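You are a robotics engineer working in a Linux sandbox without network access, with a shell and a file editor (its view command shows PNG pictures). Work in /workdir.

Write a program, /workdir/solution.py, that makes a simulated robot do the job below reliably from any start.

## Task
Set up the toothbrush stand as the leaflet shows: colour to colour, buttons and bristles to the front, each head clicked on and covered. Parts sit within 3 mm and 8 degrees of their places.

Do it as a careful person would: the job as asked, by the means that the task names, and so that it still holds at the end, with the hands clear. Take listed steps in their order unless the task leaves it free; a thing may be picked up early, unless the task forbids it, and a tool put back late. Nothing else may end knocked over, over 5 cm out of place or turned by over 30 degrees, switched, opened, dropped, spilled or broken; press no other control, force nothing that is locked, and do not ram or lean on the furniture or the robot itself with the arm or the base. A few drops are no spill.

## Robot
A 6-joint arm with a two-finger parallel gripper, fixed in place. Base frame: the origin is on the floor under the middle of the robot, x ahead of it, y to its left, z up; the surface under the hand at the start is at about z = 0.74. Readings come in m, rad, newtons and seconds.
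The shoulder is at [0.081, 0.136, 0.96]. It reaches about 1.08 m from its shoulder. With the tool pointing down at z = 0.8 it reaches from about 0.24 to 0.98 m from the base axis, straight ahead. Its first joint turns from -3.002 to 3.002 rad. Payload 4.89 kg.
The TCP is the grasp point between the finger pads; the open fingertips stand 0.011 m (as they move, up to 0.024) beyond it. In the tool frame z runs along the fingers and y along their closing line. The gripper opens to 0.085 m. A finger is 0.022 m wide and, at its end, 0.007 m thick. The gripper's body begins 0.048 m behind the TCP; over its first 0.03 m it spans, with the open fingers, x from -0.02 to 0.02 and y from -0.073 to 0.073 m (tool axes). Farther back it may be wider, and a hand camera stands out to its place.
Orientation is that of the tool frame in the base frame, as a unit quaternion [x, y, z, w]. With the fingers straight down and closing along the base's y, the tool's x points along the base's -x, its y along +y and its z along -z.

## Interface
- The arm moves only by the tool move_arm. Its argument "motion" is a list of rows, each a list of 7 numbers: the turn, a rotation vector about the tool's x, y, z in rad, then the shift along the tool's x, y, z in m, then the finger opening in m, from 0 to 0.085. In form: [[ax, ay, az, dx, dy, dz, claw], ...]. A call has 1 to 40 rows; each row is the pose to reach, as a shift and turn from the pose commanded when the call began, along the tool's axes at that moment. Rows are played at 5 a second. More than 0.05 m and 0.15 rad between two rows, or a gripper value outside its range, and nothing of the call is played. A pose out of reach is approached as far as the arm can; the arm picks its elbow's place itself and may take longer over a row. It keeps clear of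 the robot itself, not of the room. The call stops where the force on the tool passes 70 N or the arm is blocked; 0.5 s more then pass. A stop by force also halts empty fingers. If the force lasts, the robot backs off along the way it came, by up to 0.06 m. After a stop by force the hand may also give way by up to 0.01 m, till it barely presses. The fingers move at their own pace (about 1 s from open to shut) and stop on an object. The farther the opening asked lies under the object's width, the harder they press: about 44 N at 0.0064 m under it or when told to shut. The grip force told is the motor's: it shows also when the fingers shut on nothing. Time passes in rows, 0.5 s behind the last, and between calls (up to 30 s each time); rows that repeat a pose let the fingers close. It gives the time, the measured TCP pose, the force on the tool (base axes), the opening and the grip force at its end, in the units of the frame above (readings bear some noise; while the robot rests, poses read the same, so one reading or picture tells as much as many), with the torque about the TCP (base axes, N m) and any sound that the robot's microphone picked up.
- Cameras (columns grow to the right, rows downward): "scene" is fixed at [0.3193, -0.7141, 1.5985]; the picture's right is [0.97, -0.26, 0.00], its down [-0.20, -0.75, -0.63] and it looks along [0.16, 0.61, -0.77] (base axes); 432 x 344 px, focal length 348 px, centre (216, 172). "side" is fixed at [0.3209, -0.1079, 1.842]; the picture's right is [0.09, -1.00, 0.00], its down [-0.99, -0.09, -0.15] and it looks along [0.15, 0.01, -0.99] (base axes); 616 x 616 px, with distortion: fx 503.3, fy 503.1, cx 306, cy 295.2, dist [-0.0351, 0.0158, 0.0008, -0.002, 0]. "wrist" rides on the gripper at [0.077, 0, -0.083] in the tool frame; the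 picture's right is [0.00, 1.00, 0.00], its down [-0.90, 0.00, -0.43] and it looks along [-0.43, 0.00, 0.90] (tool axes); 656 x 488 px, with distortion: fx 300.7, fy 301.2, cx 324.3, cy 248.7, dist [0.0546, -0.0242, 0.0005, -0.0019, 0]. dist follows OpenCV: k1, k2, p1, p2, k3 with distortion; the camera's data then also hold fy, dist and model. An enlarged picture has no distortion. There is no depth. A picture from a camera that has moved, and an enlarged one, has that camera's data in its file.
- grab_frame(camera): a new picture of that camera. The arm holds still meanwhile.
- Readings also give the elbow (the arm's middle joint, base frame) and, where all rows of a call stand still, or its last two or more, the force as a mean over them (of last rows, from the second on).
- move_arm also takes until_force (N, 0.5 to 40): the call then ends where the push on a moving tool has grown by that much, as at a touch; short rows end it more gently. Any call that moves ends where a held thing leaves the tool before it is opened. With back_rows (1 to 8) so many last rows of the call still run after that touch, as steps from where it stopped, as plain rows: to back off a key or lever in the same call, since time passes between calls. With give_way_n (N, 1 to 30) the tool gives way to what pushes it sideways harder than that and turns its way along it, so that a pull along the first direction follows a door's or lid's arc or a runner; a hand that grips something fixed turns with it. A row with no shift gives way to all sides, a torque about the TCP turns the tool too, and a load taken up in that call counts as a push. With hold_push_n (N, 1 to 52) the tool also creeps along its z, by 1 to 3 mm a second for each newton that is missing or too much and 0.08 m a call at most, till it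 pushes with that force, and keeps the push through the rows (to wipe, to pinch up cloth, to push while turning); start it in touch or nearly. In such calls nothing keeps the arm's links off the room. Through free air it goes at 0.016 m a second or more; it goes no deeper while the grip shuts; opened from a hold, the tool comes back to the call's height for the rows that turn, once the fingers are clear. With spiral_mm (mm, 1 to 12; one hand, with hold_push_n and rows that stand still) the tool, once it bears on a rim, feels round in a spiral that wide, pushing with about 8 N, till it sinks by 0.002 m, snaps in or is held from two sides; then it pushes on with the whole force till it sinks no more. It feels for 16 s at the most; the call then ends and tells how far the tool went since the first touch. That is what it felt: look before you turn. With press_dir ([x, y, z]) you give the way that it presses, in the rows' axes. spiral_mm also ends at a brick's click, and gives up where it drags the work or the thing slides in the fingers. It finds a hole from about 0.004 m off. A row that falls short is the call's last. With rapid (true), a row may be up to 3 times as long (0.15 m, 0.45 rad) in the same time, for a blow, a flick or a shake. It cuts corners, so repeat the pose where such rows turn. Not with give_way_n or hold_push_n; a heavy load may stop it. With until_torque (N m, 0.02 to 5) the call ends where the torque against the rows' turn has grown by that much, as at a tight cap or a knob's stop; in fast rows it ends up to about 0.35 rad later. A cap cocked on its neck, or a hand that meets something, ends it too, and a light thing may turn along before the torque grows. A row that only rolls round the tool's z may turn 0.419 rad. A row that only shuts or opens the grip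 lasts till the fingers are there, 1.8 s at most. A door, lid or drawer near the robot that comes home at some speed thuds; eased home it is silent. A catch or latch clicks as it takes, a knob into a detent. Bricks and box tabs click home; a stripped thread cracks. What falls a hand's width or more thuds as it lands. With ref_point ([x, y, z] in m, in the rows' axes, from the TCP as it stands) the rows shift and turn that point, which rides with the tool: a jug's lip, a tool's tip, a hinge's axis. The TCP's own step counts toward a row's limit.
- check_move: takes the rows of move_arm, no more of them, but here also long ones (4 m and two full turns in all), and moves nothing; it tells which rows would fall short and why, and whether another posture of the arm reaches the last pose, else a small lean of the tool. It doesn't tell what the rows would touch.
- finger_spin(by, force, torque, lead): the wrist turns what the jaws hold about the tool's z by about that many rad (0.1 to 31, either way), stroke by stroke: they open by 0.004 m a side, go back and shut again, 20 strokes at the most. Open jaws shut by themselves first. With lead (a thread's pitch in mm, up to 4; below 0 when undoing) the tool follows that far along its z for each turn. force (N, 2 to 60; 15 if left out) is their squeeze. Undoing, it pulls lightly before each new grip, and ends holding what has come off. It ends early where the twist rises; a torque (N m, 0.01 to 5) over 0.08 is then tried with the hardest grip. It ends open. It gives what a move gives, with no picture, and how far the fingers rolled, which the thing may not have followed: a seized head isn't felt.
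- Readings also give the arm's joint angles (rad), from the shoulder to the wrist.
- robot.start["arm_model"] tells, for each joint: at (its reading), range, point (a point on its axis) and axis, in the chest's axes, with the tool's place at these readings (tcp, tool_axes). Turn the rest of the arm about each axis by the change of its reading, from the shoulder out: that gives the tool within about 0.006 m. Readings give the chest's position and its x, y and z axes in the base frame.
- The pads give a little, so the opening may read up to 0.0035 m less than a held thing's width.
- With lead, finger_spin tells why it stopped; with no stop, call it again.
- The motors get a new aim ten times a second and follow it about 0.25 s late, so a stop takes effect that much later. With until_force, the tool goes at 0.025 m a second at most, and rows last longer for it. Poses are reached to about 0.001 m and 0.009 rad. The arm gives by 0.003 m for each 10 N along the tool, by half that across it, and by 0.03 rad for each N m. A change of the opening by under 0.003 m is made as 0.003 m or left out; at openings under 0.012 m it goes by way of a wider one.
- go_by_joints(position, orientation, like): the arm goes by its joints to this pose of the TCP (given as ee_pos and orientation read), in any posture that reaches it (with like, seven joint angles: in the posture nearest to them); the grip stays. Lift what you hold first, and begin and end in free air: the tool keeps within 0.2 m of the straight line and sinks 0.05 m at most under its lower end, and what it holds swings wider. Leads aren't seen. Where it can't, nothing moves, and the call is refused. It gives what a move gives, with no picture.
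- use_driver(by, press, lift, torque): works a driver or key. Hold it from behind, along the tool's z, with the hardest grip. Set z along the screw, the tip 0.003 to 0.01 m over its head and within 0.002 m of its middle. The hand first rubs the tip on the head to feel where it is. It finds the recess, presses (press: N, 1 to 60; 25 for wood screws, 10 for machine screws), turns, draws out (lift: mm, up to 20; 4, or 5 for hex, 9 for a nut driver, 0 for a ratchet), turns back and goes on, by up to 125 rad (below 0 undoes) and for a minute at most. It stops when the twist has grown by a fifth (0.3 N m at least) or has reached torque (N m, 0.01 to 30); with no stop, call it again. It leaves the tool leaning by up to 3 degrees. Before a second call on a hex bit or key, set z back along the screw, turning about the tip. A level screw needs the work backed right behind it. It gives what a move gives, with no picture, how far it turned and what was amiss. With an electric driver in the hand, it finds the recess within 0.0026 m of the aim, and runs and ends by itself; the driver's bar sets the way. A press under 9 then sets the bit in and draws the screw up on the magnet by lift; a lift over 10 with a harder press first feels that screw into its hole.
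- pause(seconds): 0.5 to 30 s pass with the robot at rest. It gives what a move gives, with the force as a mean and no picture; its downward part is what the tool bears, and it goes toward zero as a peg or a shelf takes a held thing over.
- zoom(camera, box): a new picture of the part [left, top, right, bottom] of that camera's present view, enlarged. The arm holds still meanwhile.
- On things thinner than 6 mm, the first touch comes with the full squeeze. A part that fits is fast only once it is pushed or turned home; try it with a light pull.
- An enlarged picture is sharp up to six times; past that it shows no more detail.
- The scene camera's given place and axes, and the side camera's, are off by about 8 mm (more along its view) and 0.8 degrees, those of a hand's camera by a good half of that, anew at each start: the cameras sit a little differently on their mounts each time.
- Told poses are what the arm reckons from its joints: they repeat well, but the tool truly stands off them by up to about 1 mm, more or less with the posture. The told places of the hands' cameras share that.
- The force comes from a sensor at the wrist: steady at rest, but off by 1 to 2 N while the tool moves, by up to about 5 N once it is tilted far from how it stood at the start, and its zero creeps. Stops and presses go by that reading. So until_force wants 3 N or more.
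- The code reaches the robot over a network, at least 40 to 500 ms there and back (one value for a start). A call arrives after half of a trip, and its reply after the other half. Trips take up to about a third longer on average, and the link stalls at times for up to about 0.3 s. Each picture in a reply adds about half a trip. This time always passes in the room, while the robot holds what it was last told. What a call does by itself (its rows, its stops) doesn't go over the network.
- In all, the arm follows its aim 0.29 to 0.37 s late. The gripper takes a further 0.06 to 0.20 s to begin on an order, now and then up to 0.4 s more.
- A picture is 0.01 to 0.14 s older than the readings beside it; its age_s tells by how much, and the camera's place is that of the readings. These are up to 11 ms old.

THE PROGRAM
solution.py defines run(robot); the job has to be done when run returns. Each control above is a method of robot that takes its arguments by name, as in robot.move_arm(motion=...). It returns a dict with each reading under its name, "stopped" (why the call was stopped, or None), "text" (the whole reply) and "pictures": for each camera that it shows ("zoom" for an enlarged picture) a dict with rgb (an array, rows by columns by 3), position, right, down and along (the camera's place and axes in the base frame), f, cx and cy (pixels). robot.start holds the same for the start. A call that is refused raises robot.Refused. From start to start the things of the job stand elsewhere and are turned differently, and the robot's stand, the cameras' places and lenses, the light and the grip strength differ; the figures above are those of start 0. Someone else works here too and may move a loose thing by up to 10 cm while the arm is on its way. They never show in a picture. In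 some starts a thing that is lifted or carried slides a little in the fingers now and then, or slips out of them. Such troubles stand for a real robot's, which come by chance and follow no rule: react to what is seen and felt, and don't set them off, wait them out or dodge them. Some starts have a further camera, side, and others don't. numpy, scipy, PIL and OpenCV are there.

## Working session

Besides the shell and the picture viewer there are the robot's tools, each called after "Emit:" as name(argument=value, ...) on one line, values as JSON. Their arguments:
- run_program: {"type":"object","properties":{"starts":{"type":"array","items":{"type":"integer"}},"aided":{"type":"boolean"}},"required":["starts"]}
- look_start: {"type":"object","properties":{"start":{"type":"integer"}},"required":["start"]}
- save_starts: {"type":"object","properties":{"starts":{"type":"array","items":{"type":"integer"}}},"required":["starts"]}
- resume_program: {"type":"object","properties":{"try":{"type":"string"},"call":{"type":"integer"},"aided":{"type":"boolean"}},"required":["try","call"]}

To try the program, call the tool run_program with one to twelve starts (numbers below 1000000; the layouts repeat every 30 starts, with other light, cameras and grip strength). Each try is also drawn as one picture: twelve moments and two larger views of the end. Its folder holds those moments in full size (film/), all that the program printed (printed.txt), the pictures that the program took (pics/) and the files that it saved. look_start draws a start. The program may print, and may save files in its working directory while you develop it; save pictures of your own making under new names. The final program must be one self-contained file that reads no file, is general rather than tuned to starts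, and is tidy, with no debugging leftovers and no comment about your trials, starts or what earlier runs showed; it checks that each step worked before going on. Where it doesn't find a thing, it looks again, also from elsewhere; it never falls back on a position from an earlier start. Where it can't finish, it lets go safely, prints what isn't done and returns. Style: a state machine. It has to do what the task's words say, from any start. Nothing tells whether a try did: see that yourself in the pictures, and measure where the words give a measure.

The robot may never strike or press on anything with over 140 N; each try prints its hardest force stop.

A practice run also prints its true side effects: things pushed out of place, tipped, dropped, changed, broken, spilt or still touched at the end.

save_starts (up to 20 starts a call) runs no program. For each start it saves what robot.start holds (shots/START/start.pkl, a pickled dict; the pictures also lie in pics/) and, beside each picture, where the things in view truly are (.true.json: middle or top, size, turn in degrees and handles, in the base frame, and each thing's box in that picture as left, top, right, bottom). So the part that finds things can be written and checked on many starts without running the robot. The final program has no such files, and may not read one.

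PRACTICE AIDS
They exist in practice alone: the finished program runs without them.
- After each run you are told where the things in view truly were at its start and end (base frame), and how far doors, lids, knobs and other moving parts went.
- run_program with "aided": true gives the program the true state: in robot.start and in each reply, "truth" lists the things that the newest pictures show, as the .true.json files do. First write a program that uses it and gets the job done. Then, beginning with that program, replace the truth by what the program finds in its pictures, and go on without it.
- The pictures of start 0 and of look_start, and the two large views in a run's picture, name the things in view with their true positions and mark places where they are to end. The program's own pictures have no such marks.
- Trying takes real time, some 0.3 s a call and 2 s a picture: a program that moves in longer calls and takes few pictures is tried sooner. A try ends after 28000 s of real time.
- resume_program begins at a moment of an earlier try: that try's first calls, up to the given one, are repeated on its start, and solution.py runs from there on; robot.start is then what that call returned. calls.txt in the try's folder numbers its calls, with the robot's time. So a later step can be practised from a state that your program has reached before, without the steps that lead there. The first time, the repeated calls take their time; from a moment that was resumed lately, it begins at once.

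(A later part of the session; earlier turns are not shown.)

```bash
cd /workdir && ls -la . dev dev/old && wc -l dev/p*_*.py
```

```text
.:
total 120
drwxr-xr-x  7 agent agent  4096 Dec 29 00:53 .
drwxr-xr-x 22 root  root   4096 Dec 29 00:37 ..
drwxr-xr-x  3 agent agent  4096 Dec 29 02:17 dev
-rw-r--r--  1 agent agent   616 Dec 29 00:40 mont.py
drwxr-xr-x  2 agent agent  4096 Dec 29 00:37 pics
drwxr-xr-x 40 agent agent  4096 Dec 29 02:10 runs
drwxr-xr-x 22 agent agent  4096 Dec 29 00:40 shots
-rw-r--r--  1 agent agent 81965 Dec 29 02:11 solution.py
drwxr-xr-x  3 agent agent  4096 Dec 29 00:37 start0

dev:
total 240
drwxr-xr-x 3 agent agent  4096 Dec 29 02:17 .
drwxr-xr-x 7 agent agent  4096 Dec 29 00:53 ..
-rw-r--r-- 1 agent agent  2166 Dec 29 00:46 base.py
-rw-r--r-- 1 agent agent   390 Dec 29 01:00 build.py
-rw-r--r-- 1 agent agent  9855 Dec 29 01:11 cache.pkl
-rw-r--r-- 1 agent agent 10660 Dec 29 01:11 cache.py
-rw-r--r-- 1 agent agent  2913 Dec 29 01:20 fit_shapes.py
-rw-r--r-- 1 agent agent  3235 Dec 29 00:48 fit_stand.py
-rw-r--r-- 1 agent agent  2556 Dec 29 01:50 harness.py
-rw-r--r-- 1 agent agent  1326 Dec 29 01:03 lib.py
-rw-r--r-- 1 agent agent  1199 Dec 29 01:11 mkcache.py
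drwxr-xr-x 2 agent agent  4096 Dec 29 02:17 old
-rw-r--r-- 1 agent agent  3249 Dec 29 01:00 old_job.py
-rw-r--r-- 1 agent agent  1541 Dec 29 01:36 ov.py
-rw-r--r-- 1 agent agent   783 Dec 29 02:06 ov2.py
-rw-r--r-- 1 agent agent 13342 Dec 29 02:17 p1_model.py
-rw-r--r-- 1 agent agent 27843 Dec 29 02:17 p2_vision.py
-rw-r--r-- 1 agent agent 11532 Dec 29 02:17 p3_arm.py
-rw-r--r-- 1 agent agent 13987 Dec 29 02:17 p4_world.py
-rw-r--r-- 1 agent agent  7433 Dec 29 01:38 p5_plan.py
-rw-r--r-- 1 agent agent 14456 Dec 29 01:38 p6_job.py
-rw-r--r-- 1 agent agent  2202 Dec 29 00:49 prof.py
-rw-r--r-- 1 agent agent   995 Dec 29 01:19 rect.py
-rw-r--r-- 1 agent agent  2004 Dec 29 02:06 resid.py
-rw-r--r-- 1 agent agent  1205 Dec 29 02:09 t1.py
-rw-r--r-- 1 agent agent   460 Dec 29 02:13 t2.py
-rw-r--r-- 1 agent agent   827 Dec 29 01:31 t_plan.py
-rw-r--r-- 1 agent agent  2138 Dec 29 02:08 t_read.py
-rw-r--r-- 1 agent agent  2492 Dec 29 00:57 t_survey.py
-rw-r--r-- 1 agent agent   255 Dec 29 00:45 truth.py
-rw-r--r-- 1 agent agent  2203 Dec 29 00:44 vis0.py
-rw-r--r-- 1 agent agent  4607 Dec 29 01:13 x1.py
-rw-r--r-- 1 agent agent   987 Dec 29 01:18 x2.py
-rw-r--r-- 1 agent agent  4231 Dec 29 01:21 x3.py
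-rw-r--r-- 1 agent agent   253 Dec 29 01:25 x4.py
-rw-r--r-- 1 agent agent   139 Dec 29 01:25 x4a.py

dev/old:
total 92
drwxr-xr-x 2 agent agent  4096 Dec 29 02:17 .
drwxr-xr-x 3 agent agent  4096 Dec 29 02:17 ..
-rw-r--r-- 1 agent agent 11523 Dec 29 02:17 p1_model.py
-rw-r--r-- 1 agent agent 27530 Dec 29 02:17 p2_vision.py
-rw-r--r-- 1 agent agent 10573 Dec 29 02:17 p3_arm.py
-rw-r--r-- 1 agent agent  7894 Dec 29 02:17 p4_world.py
-rw-r--r-- 1 agent agent  7433 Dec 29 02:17 p5_plan.py
-rw-r--r-- 1 agent agent 14456 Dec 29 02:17 p6_job.py
  318 dev/p1_model.py
  564 dev/p2_vision.py
  237 dev/p3_arm.py
  253 dev/p4_world.py
  149 dev/p5_plan.py
  322 dev/p6_job.py
 1843 total
```

```bash
cd /workdir && cat dev/p0_*.py dev/p1_*.py
```

```text
"""Sets up the toothbrush stand: cups, floss pot and tube, handles, heads, covers.

The wrist camera finds the parts by colour and shape, is calibrated on the stand, and
measures each part on the table, in the fingers and in its place. Job is the state machine.
Lengths are in metres and angles in radians. A part's frame has its origin in the middle of
its foot, z along its axis and its front (button, bristles) towards -y; so has the stand's.
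"""
from dataclasses import dataclass, field
from enum import Enum, auto
from functools import cached_property, lru_cache
from itertools import product

import cv2
import numpy as np
from scipy.ndimage import map_coordinates, maximum_filter, minimum_filter, uniform_filter1d
from scipy.optimize import least_squares
from scipy.spatial.transform import Rotation

UP, FRONT = np.array([0.0, 0.0, 1.0]), np.array([0.0, -1.0, 0.0])
rad = np.radians


# ------------------------------------------------------------------ poses

def wrap(angle, period=2 * np.pi):
    return (angle + period / 2) % period - period / 2


def rotation(vector):
    return Rotation.from_rotvec(vector).as_matrix()


def turn_of(matrix):
    return Rotation.from_matrix(matrix).as_rotvec()


def about_z(angle):
    c, s = np.cos(angle), np.sin(angle)
    return np.array([[c, -s, 0], [s, c, 0], [0, 0, 1.0]])


def heading(vector):
    return float(np.arctan2(vector[1], vector[0]))


def unit(vector):
    return vector / (np.linalg.norm(vector, axis=-1, keepdims=True) + 1e-12)


def apart(a, b):
    """The level distance between points."""
    return np.linalg.norm(np.asarray(a)[..., :2] - np.asarray(b)[..., :2], axis=-1)


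class Pose:
    """A frame: place t and axes R. pose(points) maps out of it, pose @ other chains frames."""

    def __init__(self, t, R=None):
        self.t = np.array(t, float)
        self.R = np.eye(3) if R is None else np.array(R, float)

    def __call__(self, points):
        return np.asarray(points) @ self.R.T + self.t

    def __matmul__(self, other):
        return Pose(self(other.t), self.R @ other.R)

    def inverse(self):
        return Pose(-self.t @ self.R, self.R.T)

    def shifted(self, offset):
        return Pose(self.t + offset, self.R)

    def at_height(self, z):
        return Pose([self.t[0], self.t[1], z], self.R)

    def spun(self, angle):
        """Turned about its own z."""
        return Pose(self.t, self.R @ about_z(angle))

    def swung(self, angle, pivot):
        """Turned about the plumb line through pivot."""
        return Pose(pivot + about_z(angle) @ (self.t - pivot), about_z(angle) @ self.R)

    def towards(self, other, share):
        return Pose(self.t + share * (other.t - self.t), self.R @ rotation(share * turn_of(self.R.T @ other.R)))

    @property
    def yaw(self):
        return heading(self.R[:, 0])

    @property
    def lean(self):
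        return float(np.arccos(np.clip(self.R[2, 2], -1, 1)))


def upright(x, y, z, yaw=0.0):
    return Pose([x, y, z], about_z(yaw))


# ------------------------------------------------------------------ the things

COLOURS = ("red", "yellow", "green", "blue")
LABELS = COLOURS + ("teal", "purple", "orange", "white", "wood")
WHITE, WOOD = LABELS.index("white"), LABELS.index("wood")

TABLE_Z = 0.74
STAND_HALF = np.array([0.125, 0.065])
STAND_TOP, STAND_FLOOR = 0.028, 0.008
RING_X = dict(zip(COLOURS, (-0.084, -0.028, 0.028, 0.084)))
RING_Y, RING_RADIUS, RING_INNER, BACK_Y = -0.037, 0.022, 0.0165, 0.030
RACK_TOP = 0.010
HANDLE_TOP, SHAFT_TOP, HEAD_TOP = 0.135, 0.157, 0.072
COVER_SEAT = 0.0415
COVER_BACK = 0.0015  # a head's top edge lies behind its axis, and a cover hangs level only over that edge
LEAFLET_WIDTH, LEAFLET_LENGTH, LEAFLET_SLOPE = 0.42, 0.297, rad(60)


def ring(z, rx, ry=None, count=48):
    a = np.linspace(0, 2 * np.pi, count, endpoint=False)
    return np.c_[rx * np.cos(a), (rx if ry is None else ry) * np.sin(a), np.full(count, z)]


class Shape:
    """A part as a stack of sections (z, half width, half depth, colour up to the next one).

    skin: coloured points on the surface; hulls: convex pieces as (points, z range whose outline
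    is a true edge); circles: further edges (z, radius, seen all round from above 1, below -1, never 0);
    details: small hulls that only give edges, with the side they show from, if they sit on one.
    """

    def __init__(self, sections, hulls, circles=(), spacing=0.006, details=()):
        self.sections = np.array([s[:3] for s in sections])
        self.height, self.radius = self.sections[-1, 0], self.sections[:, 1].max()
        self.length = max([self.height] + [hull[:, 2].max() for hull, _, _ in details])
        self.points = np.vstack([ring(*s, 16) for s in self.sections])
        self.hulls = [(np.vstack([ring(*s) for s in self.sections[a:b + 1]]), span) for a, b, span in hulls]
        self.circles, self.details = circles, details
        points, normals, labels = [], [], []
        for low, high in zip(sections, sections[1:]):
            if low[3] is None:
                continue
            levels = max(1, round((high[0] - low[0]) / spacing))
            for k in (np.arange(levels) + 0.5) / levels:
                z, rx, ry = np.array(low[:3]) * (1 - k) + np.array(high[:3]) * k
                points.append(ring(z, rx, ry, 16))
                normals.append(unit(ring(0, ry, rx, 16)))
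                labels += [LABELS.index(low[3])] * 16
        z, rx, ry, colour = sections[-1]
        if colour:
            for k, count in ((0.3, 8), (0.75, 16)):
                points.append(ring(z, rx * k, ry * k, count))
                normals.append(np.tile(UP, (count, 1)))
                labels += [LABELS.index(colour)] * count
        self.skin, self.normals, self.labels = np.vstack(points), np.vstack(normals), np.array(labels)
        self.colour = next((l for l in labels if l != WHITE), WHITE)
        self.middle = np.array([0, 0, self.height / 2])
        on_side = min(rad(np.arange(80, 100, 0.5)), key=lambda lean: self.resting(0, 0, 0, lean)(0.8 * self.middle)[2])
        self.leans = (0.0, on_side, np.pi) if self.height < 4 * self.radius else (0.0, on_side)

    def resting(self, x, y, support, lean=0.0, yaw=0.0):
        """The pose with its middle over x, y in which it rests on a top of that height."""
        return self.set_on(about_z(yaw) @ rotation([lean, 0, 0]), x, y, support)

    def set_on(self, axes, x, y, support):
        middle = axes @ self.middle
        return Pose([x - middle[0], y - middle[1], support - (self.points @ axes[2]).min()], axes)


def round_shape(profile, *rest):
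    return Shape([(z, r, r, c) for z, r, c in profile], *rest)


def box(x, y, z):
    return np.array(list(product(x, y, z)), float)


def handle_shape(c):
    shaft = np.vstack([ring(HANDLE_TOP, .0024), ring(SHAFT_TOP - .0008, .0024)])
    return round_shape([(0, .0134, None), (.001, .014, c), (.045, .014, c), (.060, .014, c), (.096, .014, c),
                        (.1245, .0127, c), (HANDLE_TOP, .009, c)], [(0, 2, (0, .044)), (2, 6, (.061, 1))],
                       [(HANDLE_TOP, .009, 1), (0, .0134, -1)], 0.009, [(shaft, (.138, 1), None)])


def head_shape(c):
    neck = np.vstack([ring(.023, .0056), ring(.034, .0037)])
    plate = box((-.0053, .0053), (.0018, .0062), (.049, .071))
    return Shape([(0, .0075, .0075, c), (.006, .0075, .0075, c), (.013, .0071, .0071, c), (.023, .0056, .0056, "white"),
                  (.034, .0037, .0037, "white"), (.050, .0032, .0032, None), (.0501, .0052, .0066, "white"),
                  (HEAD_TOP, .0052, .0066, None)], [(0, 3, (0, .0225))], [(.023, .0056, 0), (0, .0075, -1)], 0.005,
                 [(neck, (.025, .033), None), (plate, (.054, 1), FRONT)])


CUP = round_shape([(0, .0234, None), (.001, .0239, "teal"), (.022, .024, "teal"), (.078, .0279, "teal")],
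                  [(0, 2, (0, .021)), (2, 3, (.023, 1))], [(.078, .0279, 1), (.078, .0259, 1), (0, .0234, -1)], 0.011)
FLOSS = round_shape([(0, .0174, None), (.001, .0178, "white"), (.0216, .018, "orange"), (.033, .018, None),
                     (.037, .018, "orange"), (.046, .018, None), (.048, .016, "orange")], [(0, 6, (0, 1))],
                    [(.0216, .018, 0), (.048, .016, 1), (0, .0174, -1)])
TUBE = Shape([(0, .0158, .0158, "green"), (.020, .0158, .0158, None), (.026, .0158, .0158, "white"),
              (.060, .018, .0131, "white"), (.075, .01925, .01, "white"), (.090, .0205, .0069, "white"),
              (.105, .02175, .0037, "white"), (.120, .023, .0006, None)],
             [(0, 1, (0, .019)), (2, 3, (.027, .059)), (3, 4, (.0605, .0745)), (4, 5, (.0755, .0895)),
              (5, 6, (.0905, .1045)), (6, 7, (.1055, 1))], [(.0255, .0158, 0)], 0.006)
COVER = round_shape([(0, .0124, "purple"), (.0308, .0124, None), (.0328, .0104, "purple")], [(0, 2, (0, 1))],
                    [(.0308, .0124, 0), (.0328, .0104, 1), (0, .0124, -1), (0, .0108, -1)])
BUCKET = round_shape([(0, .05, "green"), (.12, .068, "green")], [(0, 1, (0, 1))], (), 0.02)


@dataclass(eq=False)
class Part:
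    """One of the things to fit, and what is known of it. doubtful: it may rest otherwise than it seemed."""
    kind: str
    shape: Shape
    colour: str = ""
    pose: Pose = None
    yaw_known: bool = False
    doubtful: bool = False
    slot: "Slot" = None

    @property
    def name(self):
        return f"{self.colour} {self.kind}".strip()

    @property
    def period(self):
        """The turn about its axis after which it looks the same; 0 for a round part."""
        return {"handle": 2 * np.pi, "head": 2 * np.pi, "tube": np.pi}.get(self.kind, 0)

    @property
    def fallen(self):
        return self.pose.lean > rad(30)

    @property
    def middle(self):
        return self.pose(self.shape.middle)

    @property
    def support(self):
        """The height of what it rests on."""
        return self.pose(self.shape.points)[:, 2].min()


@dataclass(eq=False)
class Slot:
    """A place of the leaflet: offset is the part's foot from that of the stand, or of the base's part.

    seated: the part was felt to go home.
    """
    name: str
    kind: str
    colour: str
    offset: tuple
    base: "Slot" = None
    part: Part = None
    tries: int = 0
    seated: bool = False
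    done: bool = False

    @property
    def depth(self):
        """How far the part sinks from where it first can touch."""
        return {"head": SHAFT_TOP - HANDLE_TOP, "cover": HEAD_TOP - COVER_SEAT}.get(self.kind, STAND_TOP - STAND_FLOOR)

    def rests_on(self, other):
        return self.base is not None and (self.base is other or self.base.rests_on(other))


def make_parts():
    parts = [Part("handle", handle_shape(c), c) for c in COLOURS]
    parts += [Part("cup", CUP), Part("cup", CUP), Part("tube", TUBE), Part("floss", FLOSS)]
    return parts + [Part("cover", COVER) for _ in COLOURS] + [Part("head", head_shape(c), c) for c in COLOURS]


def make_slots():
    """The places in the leaflet's order."""
    back = [Slot(name, name.split()[-1], "", (x, BACK_Y, STAND_FLOOR))
            for name, x in (("left cup", -0.088), ("right cup", 0.088), ("floss", 0.025), ("tube", -0.025))]
    handles = [Slot(f"{c} handle", "handle", c, (RING_X[c], RING_Y, STAND_FLOOR)) for c in COLOURS]
    heads = [Slot(f"{s.colour} head", "head", s.colour, (0, 0, HANDLE_TOP), s) for s in handles]
    covers = [Slot(f"cover on the {s.name}", "cover", "", (0, COVER_BACK, COVER_SEAT), s) for s in heads]
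    return back + handles + heads + covers


# ------------------------------------------------------------------ the hand's shape

def fingertip(opening):
    """How far the fingertips stand beyond the TCP."""
    return 0.024 - 0.0572 + np.sqrt(0.0572 ** 2 - (opening / 2 - 0.006) ** 2)


def finger_blocks(opening):
    """Fingers, links and palm as convex blocks between rectangles (x0, x1, y0, y1, z), tool frame."""
    h, e = opening / 2, fingertip(opening)
    blocks = [[(-.02, .02, -.03, .03, -.048), (-.025, .025, -.04, .04, -.08)]]
    for s in (-1, 1):
        blocks.append([(-.011, .011, s * h, s * (h + .008), e), (-.011, .011, s * h, s * (h + .014), e - .012)])
        blocks.append([(-.011, .011, s * h, s * (h + .014), e - .012), (-.011, .011, s * h, s * (h + .015), e - .038)])
        blocks.append([(-.015, .015, s * h, s * (h + .031), e - .038), (-.02, .02, s * .008, s * max(.063, h + .031), -.056)])
        blocks.append([(-.02, .02, s * .008, s * max(.063, h + .031), -.056), (-.02, .02, s * .008, s * .07, -.08)])
    return blocks


def block_points(block, spacing):
    low, high = np.array(block)
    counts = [2 + int(abs(d) / spacing) for d in (high[1] - high[0], high[3] - high[2], high[4] - low[4])]
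    u, v, w = (g.ravel() for g in np.meshgrid(*[np.linspace(0, 1, n) for n in counts]))
    r = low + np.outer(w, high - low)
    return np.c_[r[:, 0] + u * (r[:, 1] - r[:, 0]), r[:, 2] + v * (r[:, 3] - r[:, 2]), r[:, 4]]


@lru_cache
def hand_points(opening):
    """Points that fill the fingers, the body, the camera and the box behind it."""
    rear = [[(.056, .106, -.022, .022, -.071), (.03, .106, -.022, .022, -.12)],
            [(-.06, -.02, -.022, .022, -.076), (-.06, -.02, -.022, .022, -.12)]]
    points = [block_points(b, 0.011) for b in finger_blocks(opening) + rear]
    return np.vstack(points + [ring(z, 0.04, count=20) for z in np.arange(-0.09, -0.21, -0.02)])
cat: 'dev/p0_*.py': No such file or directory
```

```bash
cd /workdir && cat dev/p2_vision.py
```

```text
# ------------------------------------------------------------------ pictures

# Hue range (degrees, in log chromaticity about white) and least saturation of each colour.
HUES = {"red": (-29, 8, .34), "yellow": (-101, -71, .34), "green": (-156, -104, .22), "blue": (92, 152, .2),
        "teal": (160, 202, .3), "purple": (22, 84, .1)}
WOOD_CHROMA, STAND_CHROMA = np.array([0.27, -0.27]), np.array([0.05, -0.03])


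def ramp(x, middle, width):
    return np.clip((x - middle) / width + 0.5, 0, 1)


def chroma(rgb):
    log = np.log(np.asarray(rgb, np.float32) + 6)
    return log[..., 0] - log[..., 1], log[..., 2] - log[..., 1]


def camera_axes(picture):
    return Rotation.from_matrix(np.array([picture[k] for k in ("right", "down", "along")]).T).as_matrix()


class Rig:
    """The wrist camera: its told mount on the tool, the correction to that, and its white point."""

    def __init__(self, start):
        tool = Pose(start["ee_pos"], Rotation.from_quat(start["orientation"]).as_matrix())
        picture = start["pictures"]["wrist"]
        self.told = tool.inverse() @ Pose(picture["position"], camera_axes(picture))
        self.correction = np.zeros(6)
        self.white = np.zeros(2)
        self.f, self.centre = picture["f"], np.array([picture["cx"], picture["cy"]])
        self.size = np.array(picture["rgb"].shape[1::-1])

    def mount(self, correction=None):
        c = self.correction if correction is None else correction
        return self.told @ Pose(c[:3], rotation(c[3:]))


class View:
    """A wrist picture with the tool's pose. layers holds one map for each label and, last, one
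    that is 1 where the hand doesn't hide the room."""

    def __init__(self, picture, position, opening, rig):
        self.tool = Pose(position, camera_axes(picture) @ rig.told.R.T)
        self.rig, self.opening = rig, opening
        self.f = np.array([picture["f"], picture.get("fy", picture["f"])])
        self.centre = np.array([picture["cx"], picture["cy"]]) - 0.5
        self.dist = picture.get("dist", np.zeros(5))
        self.image = cv2.GaussianBlur(np.asarray(picture["rgb"], np.float32), (0, 0), 0.8)
        self.size = np.array(self.image.shape[1::-1])
        self.refresh()

    def refresh(self):
        """Takes over the rig's present calibration."""
        self.camera = self.tool @ self.rig.mount()
        gain = np.exp([-self.rig.white[0], 0, -self.rig.white[1]])
        a, b = chroma(np.minimum(self.image * (gain / gain.min()), 255))
        hue, sat = np.degrees(np.arctan2(b, a)), np.hypot(a, b)
        lit = ramp(self.image.max(2), 22, 14)

        def within(low, high):
            return ramp((high - low) / 2 - abs(wrap(hue - (high + low) / 2, 360)), 0, 8) * lit

        maps = [within(low, high) * ramp(sat, least, least * 0.5) for low, high, least in HUES.values()]
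        brown = within(-72, -30)
        samples = sat[(brown > 0.5) & (sat > 0.16)]
        wood = np.clip(np.percentile(samples, 40), 0.25, 0.55) if samples.size > 5000 else 0.38
        orange, pale = ramp(sat, 1.6 * wood, 0.5 * wood), ramp(-sat, -0.6 * wood, 0.35 * wood)
        maps += [brown * orange, pale * ramp(self.image.max(2), 55, 30), brown * (1 - orange) * (1 - pale)]
        free = np.ones(sat.shape, np.float32)
        for block in finger_blocks(self.opening):
            self.paint(free, self.tool(block_points(block, 1.0)), 0)
        self.layers = np.dstack([m * free for m in maps] + [free]).astype(np.float32)

    @cached_property
    def slopes(self):
        """The change of the three colours to the right, then downward, with dark parts brought up."""
        smooth = cv2.GaussianBlur(self.image, (0, 0), 1.6)
        level = np.sqrt(smooth.mean(2, keepdims=True) / 120 + 0.1)
        return (np.dstack(np.gradient(smooth, axis=(1, 0))) / level).astype(np.float32)

    def project(self, points, camera=None):
        camera = camera or self.camera
        q = (np.asarray(points) - camera.t) @ camera.R
        depth = np.maximum(q[..., 2], 0.005)
        x, y = q[..., 0] / depth, q[..., 1] / depth
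        k1, k2, p1, p2, _ = self.dist
        r2 = np.minimum(x * x + y * y, 2.5)
        g = 1 + k1 * r2 + k2 * r2 * r2
        xd, yd = np.clip(x, -2, 2), np.clip(y, -2, 2)
        return np.stack([x * g + 2 * p1 * xd * yd + p2 * (r2 + 2 * xd * xd),
                         y * g + 2 * p2 * xd * yd + p1 * (r2 + 2 * yd * yd)], -1) * self.f + self.centre

    def scale(self, point):
        """Pixels for each metre at that point."""
        return self.f[0] / max((point - self.camera.t) @ self.camera.R[:, 2], 0.02)

    def paint(self, image, points, value):
        hull = cv2.convexHull(np.clip(self.project(points), -2e4, 2e4).round().astype(np.int32))
        cv2.fillConvexPoly(image, hull, value)

    def hidden_by(self, solids):
        """1 where none of those convex point sets nor the hand is seen."""
        free = self.layers[..., -1].copy()
        for points in solids:
            self.paint(free, points, 0)
        return free

    def lookup(self, uv, image=None):
        """The nearest pixels of layers, or of that image; 0 outside the picture."""
        image = self.layers if image is None else image
        ij = np.rint(uv).astype(int)
        inside = ((ij >= 0) & (ij < self.size)).all(-1)
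        ij = np.clip(ij, 0, self.size - 1)
        values = image[ij[..., 1], ij[..., 0]]
        return values * (inside if image.ndim == 2 else inside[..., None])

    def colours(self, uv):
        flat = uv.reshape(-1, 2).T[::-1]
        return np.stack([map_coordinates(self.image[..., k], flat, order=1, mode="nearest")
                         for k in range(3)], -1).reshape(uv.shape[:-1] + (3,))

    def edges(self, uv, normals, reach):
        """The clearest edge within reach pixels along each normal: its offset and its strength."""
        steps = np.arange(-reach - 1.5, reach + 1.51, 0.5)
        profile = self.colours(uv[:, None] + normals[:, None] * steps[:, None])
        level = np.sqrt(profile.mean((1, 2)) / 120 + 0.1)[:, None]
        slope = np.linalg.norm(profile[:, 2:] - profile[:, :-2], axis=2) / level
        steps = steps[1:-1]
        peaks = (slope[:, 1:-1] >= slope[:, :-2]) & (slope[:, 1:-1] > slope[:, 2:])
        k = (peaks * slope[:, 1:-1] * np.exp(-0.6 * (steps[1:-1] / reach) ** 2)).argmax(1) + 1
        i = np.arange(len(k))
        a, b, c = slope[i, k - 1], slope[i, k], slope[i, k + 1]
        return steps[k] + 0.25 * (a - c) / np.minimum(a - 2 * b + c, -1e-6), b * peaks[i, k - 1]


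def solids_of(part, pose=None):
    """Convex point sets that cover the part."""
    pose, sections = pose or part.pose, part.shape.sections
    return [pose(np.vstack([ring(z, a + 0.001, b + 0.001, 16) for z, a, b in pair]))
            for pair in zip(sections, sections[1:])]


# ------------------------------------------------------------------ matching colours

def outline(hulls, pose, view, spacing):
    """Points on the hulls' silhouettes (in the part's frame) and their outward normals in the picture."""
    points, normals = [], []
    for hull, (low, high) in hulls:
        uv = view.project(pose(hull))
        order = cv2.convexHull(uv.astype(np.float32), returnPoints=False).ravel()
        order = np.append(order, order[0])
        length = np.r_[0, np.cumsum(np.linalg.norm(np.diff(uv[order], axis=0), axis=1))]
        at = np.arange(0, length[-1], max(spacing * view.scale(pose(hull.mean(0))), 1.5))
        k = np.clip(np.searchsorted(length, at, "right") - 1, 0, len(order) - 2)
        share = ((at - length[k]) / np.maximum(length[k + 1] - length[k], 1e-9))[:, None]
        p = hull[order[k]] * (1 - share) + hull[order[k + 1]] * share
        n = unit(uv[order[k + 1]] - uv[order[k]])[:, ::-1] * [1, -1]
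        n *= np.sign(((uv[order[k]] - uv.mean(0)) * n).sum(1))[:, None]
        keep = (p[:, 2] >= low - 1e-6) & (p[:, 2] <= high)
        points.append(p[keep])
        normals.append(n[keep])
    return np.vstack(points), np.vstack(normals)


def match(shape, pose, views, shifts=((0, 0, 0),), masks=None):
    """How well the pictures' colours fit the part at pose plus each shift: up to 1.

    Its own colours on its skin count for it, and its main colour just outside against it.
    Other parts' colours may hide it, so they count little.
    """
    shifts = np.asarray(shifts, float)[:, None]
    groups = [shape.labels == label for label in np.unique(shape.labels)]
    hits, seen = np.zeros((2, len(groups), len(shifts)))
    spill, around = np.zeros((2, len(shifts)))
    for index, view in enumerate(views):
        free = view.layers[..., -1] if masks is None else masks[index]
        skin = pose(shape.skin)
        facing = np.maximum((unit(view.camera.t - skin) * (shape.normals @ pose.R.T)).sum(1), 0)
        uv = view.project(skin + shifts)
        values, weight = view.lookup(uv), view.lookup(uv, free) * facing
        own = values[:, np.arange(len(skin)), shape.labels]
        other = np.clip(values[..., :WHITE].sum(-1) - values[..., shape.colour], 0, 1)
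        for g, group in enumerate(groups):
            hits[g] += (own * weight)[:, group].sum(1) / group.sum()
            seen[g] += (weight * (1 - 0.75 * other))[:, group].sum(1) / group.sum()
        points, normals = outline(shape.hulls, pose, view, 0.006)
        gap = max(2.0, 0.003 * view.scale(pose.t))
        uv = view.project(pose(points) + shifts) + normals * gap
        weight = view.lookup(uv, free)
        spill += (view.lookup(uv)[..., shape.colour] * weight).sum(1)
        around += weight.sum(1)
    return np.prod(hits / (seen + 0.02), 0) ** (1 / len(groups)) - 0.7 * spill / (around + 1)


def grid(reach, step, axes=((1, 0, 0), (0, 1, 0))):
    line = np.arange(-round(reach / step), round(reach / step) + 1) * step
    return np.stack(np.meshgrid(*[line] * len(axes)), -1).reshape(-1, len(axes)) @ np.array(axes, float)


def best_shift(scores, shifts):
    weight = np.maximum(scores - (scores.max() - 0.03), 0)
    return weight @ shifts / weight.sum()


def slide_to_match(shape, pose, views, reach, masks=None):
    """The level shift of pose, up to reach, at which the colours fit best: (pose, score)."""
    for extent, step in ((reach, max(reach / 5, 0.002)), (max(reach / 5, 0.002), max(reach / 15, 0.001))):
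        shifts = grid(extent, step)
        scores = match(shape, pose, views, shifts, masks)
        pose = pose.shifted(best_shift(scores, shifts))
    return pose, float(scores.max())


class Plan:
    """The table as a grid, onto which the views' colour maps are laid at any height."""
    STEP = 0.004

    def __init__(self, views, table, low=(0.15, -0.85), high=(1.15, 0.7)):
        self.views, self.table = views, table
        self.xy = np.stack(np.meshgrid(*[np.arange(a, b, self.STEP) for a, b in zip(low, high)]), -1)
        self.cache = {}

    def level(self, height):
        """Each label's share among the views that see the point at that height."""
        if height not in self.cache:
            points = np.dstack([self.xy, np.full(self.xy.shape[:2], self.table + height)])
            total = sum(view.lookup(view.project(points)) for view in self.views)
            self.cache[height] = (total[..., :-1] / (total[..., -1:] + 0.3)).astype(np.float32)
        return self.cache[height]

    def blur(self, image, size):
        return cv2.GaussianBlur(image, (0, 0), size / self.STEP)

    def spots(self, shape, pose):
        """Places where the main colour shows as it would on the part in that pose, the clearest first."""
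        z = pose(shape.skin[shape.labels == shape.colour] * UP)[:, 2] - self.table
        heights = np.unique(np.round(np.linspace(z.min(), z.max(), 5) / 0.012)) * 0.012
        image = np.mean([self.level(h)[..., shape.colour] for h in heights], 0)
        image = self.blur(image, shape.radius * 0.45) - 0.6 * self.blur(image, shape.radius * 2.5)
        top = (image == maximum_filter(image, 7)) & (image > 0.04) & (self.blur(self.level(0)[..., WOOD], 0.04) > 0.08)
        return self.xy[top][np.argsort(-image[top])]

    def bare(self):
        """Points of the table that have nothing but wood round them."""
        wood = minimum_filter(self.blur(self.level(0)[..., WOOD], 0.012), 25)
        return self.xy[::5, ::5][wood[::5, ::5] > 0.4]


# ------------------------------------------------------------------ fitting edges

@dataclass
class Fit:
    """A fitted pose, with the share and count of the model's edge points that were found there."""
    pose: Pose
    share: float
    count: int
    edges: list = field(default_factory=list)
    colour: float = 1.0
    mask: np.ndarray = None

    @property
    def good(self):
        return self.share > 0.5 and self.count > 20 and self.colour > 0.05


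def faces(pose, side, view):
    """How squarely that side of the part is turned to the camera, seen along its axis: -1 to 1."""
    return float(unit(pose.inverse()(view.camera.t) * [1, 1, 0]) @ side)


def part_edges(shape, yaw_known=False, span=(0, 1)):
    """A function that gives the part's visible edge points between those heights, and their normals in a view."""
    def edges(pose, view):
        hulls = shape.hulls + [(hull, z) for hull, z, side in shape.details
                               if side is None or yaw_known and faces(pose, side, view) > 0.6]
        points, normals = ([x] for x in outline(hulls, pose, view, min(0.0015, shape.radius / 8)))
        for z, radius, end in shape.circles:
            p = ring(z, radius, count=int(np.clip(radius * 4000, 32, 80)))
            out = unit(p * [1, 1, 0])
            sight = unit(pose.inverse()(view.camera.t) - p)
            near = ((out * sight).sum(1) > 0.1 * np.hypot(*sight.T[:2])) & (end >= 0)
            keep = near | (end * sight[:, 2] > 0.1)
            points.append(p[keep])
            normals.append(curve_normals(view, pose, p[keep], np.cross(UP, out[keep])))
        points, normals = np.vstack(points), np.vstack(normals)
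        keep = (points[:, 2] >= span[0] - 1e-6) & (points[:, 2] <= span[1])
        return points[keep], normals[keep]
    return edges


def flattened(model, across, give):
    """The model of a part that is squeezed by that share along across."""
    def edges(pose, view):
        points, normals = model(pose, view)
        return points - give * np.outer(points @ across, across), normals
    return edges


def curve_normals(view, pose, points, tangents):
    return unit(view.project(pose(points + tangents * 1e-4)) - view.project(pose(points)))[:, ::-1] * [1, -1]


def stand_edges(pose, view):
    """The outer edges of the four rings and the rim of the top."""
    circle = ring(STAND_TOP, RING_RADIUS, count=40)
    points = [circle + [x, RING_Y, 0] for x in RING_X.values()]
    tangents = [np.cross(UP, unit(circle * [1, 1, 0]))] * 4
    for along, count in ((0, 40), (1, 20)):
        for side in (-1, 1):
            p = np.full((count, 3), STAND_TOP)
            p[:, along] = np.linspace(-0.96, 0.96, count) * STAND_HALF[along]
            p[:, 1 - along] = side * STAND_HALF[1 - along]
            points.append(p)
            tangents.append(np.tile(np.eye(3)[along], (count, 1)))
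    points = np.vstack(points)
    return points, curve_normals(view, pose, points, np.vstack(tangents))


def nudged(pose, step, pivot, axes):
    """The pose shifted by step[:3] and turned by step[3:] about pivot, along those axes."""
    R = rotation(axes @ step[3:])
    return Pose(pivot + R @ (pose.t - pivot) + axes @ step[:3], R @ pose.R)


def fit_edges(model, pose, views, freedom, masks=None, reaches=(0.001, 0.0006), pivot=None, axes=np.eye(3)):
    """Moves pose till the model's edges lie on those of the pictures.

    freedom tells how far each of the three shifts and turns is expected to be off; 0 holds it.
    """
    freedom = np.asarray(freedom, float)
    loose = freedom > 0
    pivot = pose.t if pivot is None else pivot
    x, found, errors, total = np.zeros(loose.sum()), [], np.zeros(0), 0

    def moved(values):
        step = np.zeros(6)
        step[loose] = values * freedom[loose]
        return nudged(pose, step, pivot, axes)

    def misfit(values):
        at = moved(values)
        return np.concatenate([((v.project(at(p)) - uv) * n).sum(1) / tolerance for v, p, uv, n, tolerance in found])

    def cost(values):
        e = misfit(values)
        return np.r_[np.sign(e) * np.sqrt(np.log1p(e * e)), 2 * values]

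    for reach in reaches:
        at, found, total = moved(x), [], 0
        for index, view in enumerate(views):
            points, normals = model(at, view)
            scale, uv = view.scale(at.t), view.project(at(points))
            pixels = max(1.5, reach * scale)
            free = view.layers[..., -1] if masks is None else masks[index]
            clear = np.all([view.lookup(uv + normals * k * (pixels + 1), free) > 0 for k in (-1, 0, 1)], 0)
            if not clear.any():
                continue
            points, normals, uv = points[clear], normals[clear], uv[clear]
            offset, strength = view.edges(uv, normals, pixels)
            good = strength > 3.5
            tolerance = max(0.35, reach * scale / 4) * np.sqrt(1 + 8 / strength[good])
            found.append((view, points[good], (uv + normals * offset[:, None])[good], normals[good], tolerance))
            total += len(points)
        if sum(len(f[1]) for f in found) < 12:
            return Fit(pose, 0.0, 0)
        if loose.any():
            x = least_squares(cost, x, max_nfev=25).x
        errors = misfit(x)
    count = int((abs(errors) < 1.5).sum())
    return Fit(moved(x), count / total, count, found)


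def edge_support(model, pose, view, shifts, mask):
    """The share of the model's edge points that lie on an edge of the picture, at pose plus each shift."""
    points, normals = model(pose, view)
    uv = view.project(pose(points) + shifts[:, None])
    slopes, weight = view.lookup(uv, view.slopes), view.lookup(uv, mask)
    across = slopes[..., :3] * normals[:, :1] + slopes[..., 3:] * normals[:, 1:]
    along = slopes[..., :3] * normals[:, 1:] - slopes[..., 3:] * normals[:, :1]
    strength = np.maximum(np.linalg.norm(across, axis=-1) - np.linalg.norm(along, axis=-1), 0)
    return (strength / (strength + 2.5) * weight).sum(1) / (weight.sum(1) + 0.15 * len(points) + 1)


def best_pose(model, shape, poses, view, shifts, mask):
    """The one among those poses, plus one of the shifts, whose edges and colours fit best."""
    results = []
    for pose in poses:
        scores = edge_support(model, pose, view, shifts, mask)
        top = np.argsort(-scores)[:12]
        scores = scores[top] + 0.25 * match(shape, pose, [view], shifts[top], [mask])
        results.append((scores.max(), pose.shifted(shifts[top[scores.argmax()]])))
    return max(results, key=lambda r: r[0])[1]


def calibrate(rig, stand, views, masks):
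    """Fits the camera's mount and the stand's pose to views of the stand from several sides.

    Returns the stand's pose and the mean misfit in metres; None if too few views show it.
    """
    found = []
    for view, mask in zip(views, masks):
        pose, _ = slide_stand(stand, [view], 0.024, [mask])
        fit = fit_edges(stand_edges, pose, [view], [.01, .01, .01, .02, .02, .03], [mask], (.004, .002, .001, .0006))
        if fit.share > 0.55 and fit.count > 80:
            _, points, uv, normals, tolerance = fit.edges[0]
            good = abs(((view.project(fit.pose(points)) - uv) * normals).sum(1)) < 2 * tolerance
            found.append((view, points[good], uv[good], normals[good]))
    if len(found) < 4:
        return None

    def misfit(x):
        pose, mount = upright(*x[:4]), rig.mount(x[4:])
        return np.concatenate([((v.project(pose(p), v.tool @ mount) - uv) * n).sum(1) / v.scale(pose.t)
                               for v, p, uv, n in found])

    x = least_squares(lambda x: np.r_[misfit(x) / 0.0005, x[4:] / 0.01],
                      np.r_[stand.t, stand.yaw, rig.correction], loss="soft_l1", x_scale=1e-3).x
    rig.correction = x[4:]
    return upright(*x[:4]), float(abs(misfit(x)).mean())


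# ------------------------------------------------------------------ finding things

def stand_match(pose, views, shifts=((0, 0, 0),), masks=None):
    """How well the four coloured rings show at pose plus each shift: up to 1."""
    shifts = np.asarray(shifts, float)[:, None]
    hits, seen = np.zeros((2, len(shifts)))
    for index, view in enumerate(views):
        free = view.layers[..., -1] if masks is None else masks[index]
        for label, x in enumerate(RING_X.values()):
            on, off = (view.project(pose(ring(STAND_TOP, r, count=16) + [x, RING_Y, 0]) + shifts)
                       for r in ((RING_RADIUS + RING_INNER) / 2, RING_RADIUS + 0.0035))
            weight = view.lookup(on, free)
            hits += (np.maximum(view.lookup(on)[..., label] - view.lookup(off)[..., label], 0) * weight).sum(1)
            seen += weight.sum(1)
    return hits / (seen + 4)


def slide_stand(pose, views, reach, masks=None):
    for extent, step in ((reach, 0.002), (0.002, 0.001)):
        shifts = grid(extent, step)
        for _ in range(2):
            scores = stand_match(pose, views, shifts, masks)
            pose = pose.shifted(best_shift(scores, shifts))
            turned = [Pose(pose.t, about_z(a) @ pose.R) for a in np.linspace(-1, 1, 9) * step * 25]
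            pose = turned[np.argmax([stand_match(p, views, masks=masks)[0] - 1e-4 * abs(k - 4) for k, p in enumerate(turned)])]
    return pose, float(stand_match(pose, views, masks=masks)[0])


def find_stand(plan):
    """The stand's pose from its four rings, or None."""
    radius = np.hypot(*np.meshgrid(*[np.arange(-8, 9) * plan.STEP] * 2))
    on, off = abs(radius - 0.019) < 0.005, (radius < 0.009) | (abs(radius - 0.030) < 0.003)
    kernel = (on / on.sum() - 0.7 * off / off.sum()).astype(np.float32)
    rings = [np.sqrt(np.maximum(cv2.filter2D(plan.level(STAND_TOP)[..., k], -1, kernel), 0)) for k in range(4)]
    guesses = []
    for yaw in rad(np.arange(0, 360, 3)):
        image = 0
        for layer, x in zip(rings, RING_X.values()):
            dx, dy, _ = about_z(yaw) @ [x, RING_Y, 0] / plan.STEP
            image = image + cv2.warpAffine(layer, np.float32([[1, 0, -dx], [0, 1, -dy]]), layer.shape[::-1])
        guesses.append((image.max(), *plan.xy.reshape(-1, 2)[image.argmax()], yaw))
    score, x, y, yaw = max(guesses)
    return slide_stand(upright(x, y, plan.table, yaw), plan.views, 0.004)[0] if score > 0.9 else None


def leaflet_points(across, along):
    u, v = (g.ravel() for g in np.meshgrid(across, along))
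    return np.c_[u * LEAFLET_WIDTH / 2, np.outer(v * LEAFLET_LENGTH, [np.cos(LEAFLET_SLOPE), np.sin(LEAFLET_SLOPE)])]


def find_leaflet(plan):
    """The pose of the middle of the leaflet's lower edge: a leaning white sheet before wood."""
    inside = np.vstack([leaflet_points(np.linspace(-.96, .96, 7), [.02, .08]), leaflet_points([-.96, .96], [.25, .45, .65, .85]),
                        leaflet_points([-.5, 0, .5], [.45, .9])])
    outside = np.vstack([leaflet_points([-1.07, 1.07], [.05, .25, .45, .65, .85]),
                         leaflet_points(np.linspace(-.96, .96, 7), [0]) - [0, 0.015, 0]])

    def search(pose, reach, step, turns):
        shifts, results = grid(reach, step), []
        for turn in turns:
            at, shares = Pose(pose.t, about_z(turn) @ pose.R), []
            for points in (inside, outside):
                total = sum(v.lookup(v.project(at(points) + shifts[:, None]), sheet).sum(1) for v, sheet in zip(plan.views, sheets))
                shares.append(total[:, 0] / (total[:, 1] + 8))
            score = shares[0] - shares[1]
            results.append((score.max(), at.shifted(shifts[score.argmax()])))
        return max(results, key=lambda r: r[0])

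    sheets = [v.layers[..., [WHITE, -1]] for v in plan.views]
    _, pose = search(upright(0.82, 0, plan.table, -np.pi / 2), 0.33, 0.022, rad(np.arange(-48, 49, 8)))
    score, pose = search(pose, 0.03, 0.006, rad(np.arange(-8, 9, 2)))
    return pose if score > 0.3 else None


def button_yaw(part, pose, views, masks=None):
    """The handle's yaw from the white plate on its front: (yaw, how clearly it shows)."""
    angles = rad(np.arange(360.0))
    out = np.c_[np.cos(angles), np.sin(angles), 0 * angles]
    points = pose(out * 0.0146 + np.outer(np.linspace(0.056, 0.080, 8), UP)[:, None])
    plate, seen = np.zeros((2, 360))
    for index, view in enumerate(views):
        free = view.layers[..., -1] if masks is None else masks[index]
        sight = pose.inverse()(view.camera.t) - out * 0.0146
        facing = np.maximum((unit(sight * [1, 1, 0]) * out).sum(1) - 0.25, 0) * np.hypot(*unit(sight - [0, 0, 0.065]).T[:2])
        uv = view.project(points)
        a, b = chroma(view.colours(uv))
        body = view.lookup(uv)[..., part.shape.colour]
        sat = np.hypot(a - view.rig.white[0], b - view.rig.white[1])
        weight = view.lookup(uv, free) * facing * view.scale(pose.t) / 1000
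        typical = np.percentile(sat[(body > 0.5) & (weight > 0)], 60) if ((body > 0.5) & (weight > 0)).sum() > 20 else 1.0
        plate += (ramp(-sat, -min(0.5 * typical, 0.45), 0.2) * weight).sum(0)
        seen += weight.sum(0)
    between = abs(wrap(angles[:, None] - angles))
    on, off = ramp(-between, -rad(24), rad(8)), ramp(-abs(between - rad(37)), -rad(10), rad(4))
    score = on @ plate / (on @ seen + 10) - off @ plate / (off @ seen + 1)
    best = score.argmax()
    weight = np.maximum(score - score[best] + 0.1, 0) * (between[best] < 0.5)
    return pose.yaw + heading(weight @ out) + np.pi / 2, float(score[best])


def tuft_yaw(part, pose, views, masks):
    """The head's yaw from the coloured tuft amid its bristles: (yaw, how clearly it shows)."""
    angles = rad(np.arange(360.0))
    out = np.c_[np.cos(angles), np.sin(angles), 0 * angles]
    points = pose(out * 0.0066 + np.outer(np.linspace(0.056, 0.066, 11), UP)[:, None])
    score = np.zeros(360)
    for view, free in zip(views, masks):
        uv = view.project(points)
        seen = (view.lookup(uv)[..., part.shape.colour] * view.lookup(uv, free)).mean(0)
        score = np.maximum(score, seen * (out @ unit(pose.inverse()(view.camera.t) * [1, 1, 0]) > 0.5))
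    score = uniform_filter1d(score, 13, mode="wrap")
    weight = np.maximum(score - score.max() / 2, 0) * (abs(wrap(angles - angles[score.argmax()])) < 0.5)
    return pose.yaw + heading(weight @ out) + np.pi / 2, float(score.max())


def white_point(stand, views):
    """The white point, from the stand's top where it isn't overexposed, or None."""
    points = stand(np.array([[x, y, STAND_TOP] for x in np.linspace(-0.115, 0.115, 30) for y in (-0.008, -0.004, 0)]))
    colours = np.vstack([v.colours(v.project(points))[v.lookup(v.project(points))[:, -1] > 0] for v in views])
    colours = colours[(colours.max(1) < 245) & (colours.max(1) > 90)]
    return np.median(chroma(colours), 1) - STAND_CHROMA if len(colours) > 60 else None


def wood_white_point(views):
    """A first white point, from the colour of the table."""
    points = grid(0.15, 0.01) * [1, 2.5, 1] + [0.65, -0.1, TABLE_Z]
    colours = np.vstack([v.colours(v.project(points))[v.lookup(v.project(points))[:, -1] > 0] for v in views])
    return np.median(chroma(colours), 1) - WOOD_CHROMA


def on_wood(point, radius, views, masks):
    """The share of wood round a place on the table: low where the table has ended."""
    points = point + ring(0, radius + 0.012, count=24)
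    wood, seen = 0, 1
    for view, free in zip(views, masks):
        uv = view.project(points)
        values, weight = view.lookup(uv), view.lookup(uv, free)
        wood += (values[:, WOOD] * weight).sum()
        seen += (weight * (1 - np.clip(values[:, :WHITE].sum(1), 0, 1))).sum()
    return wood / seen
```

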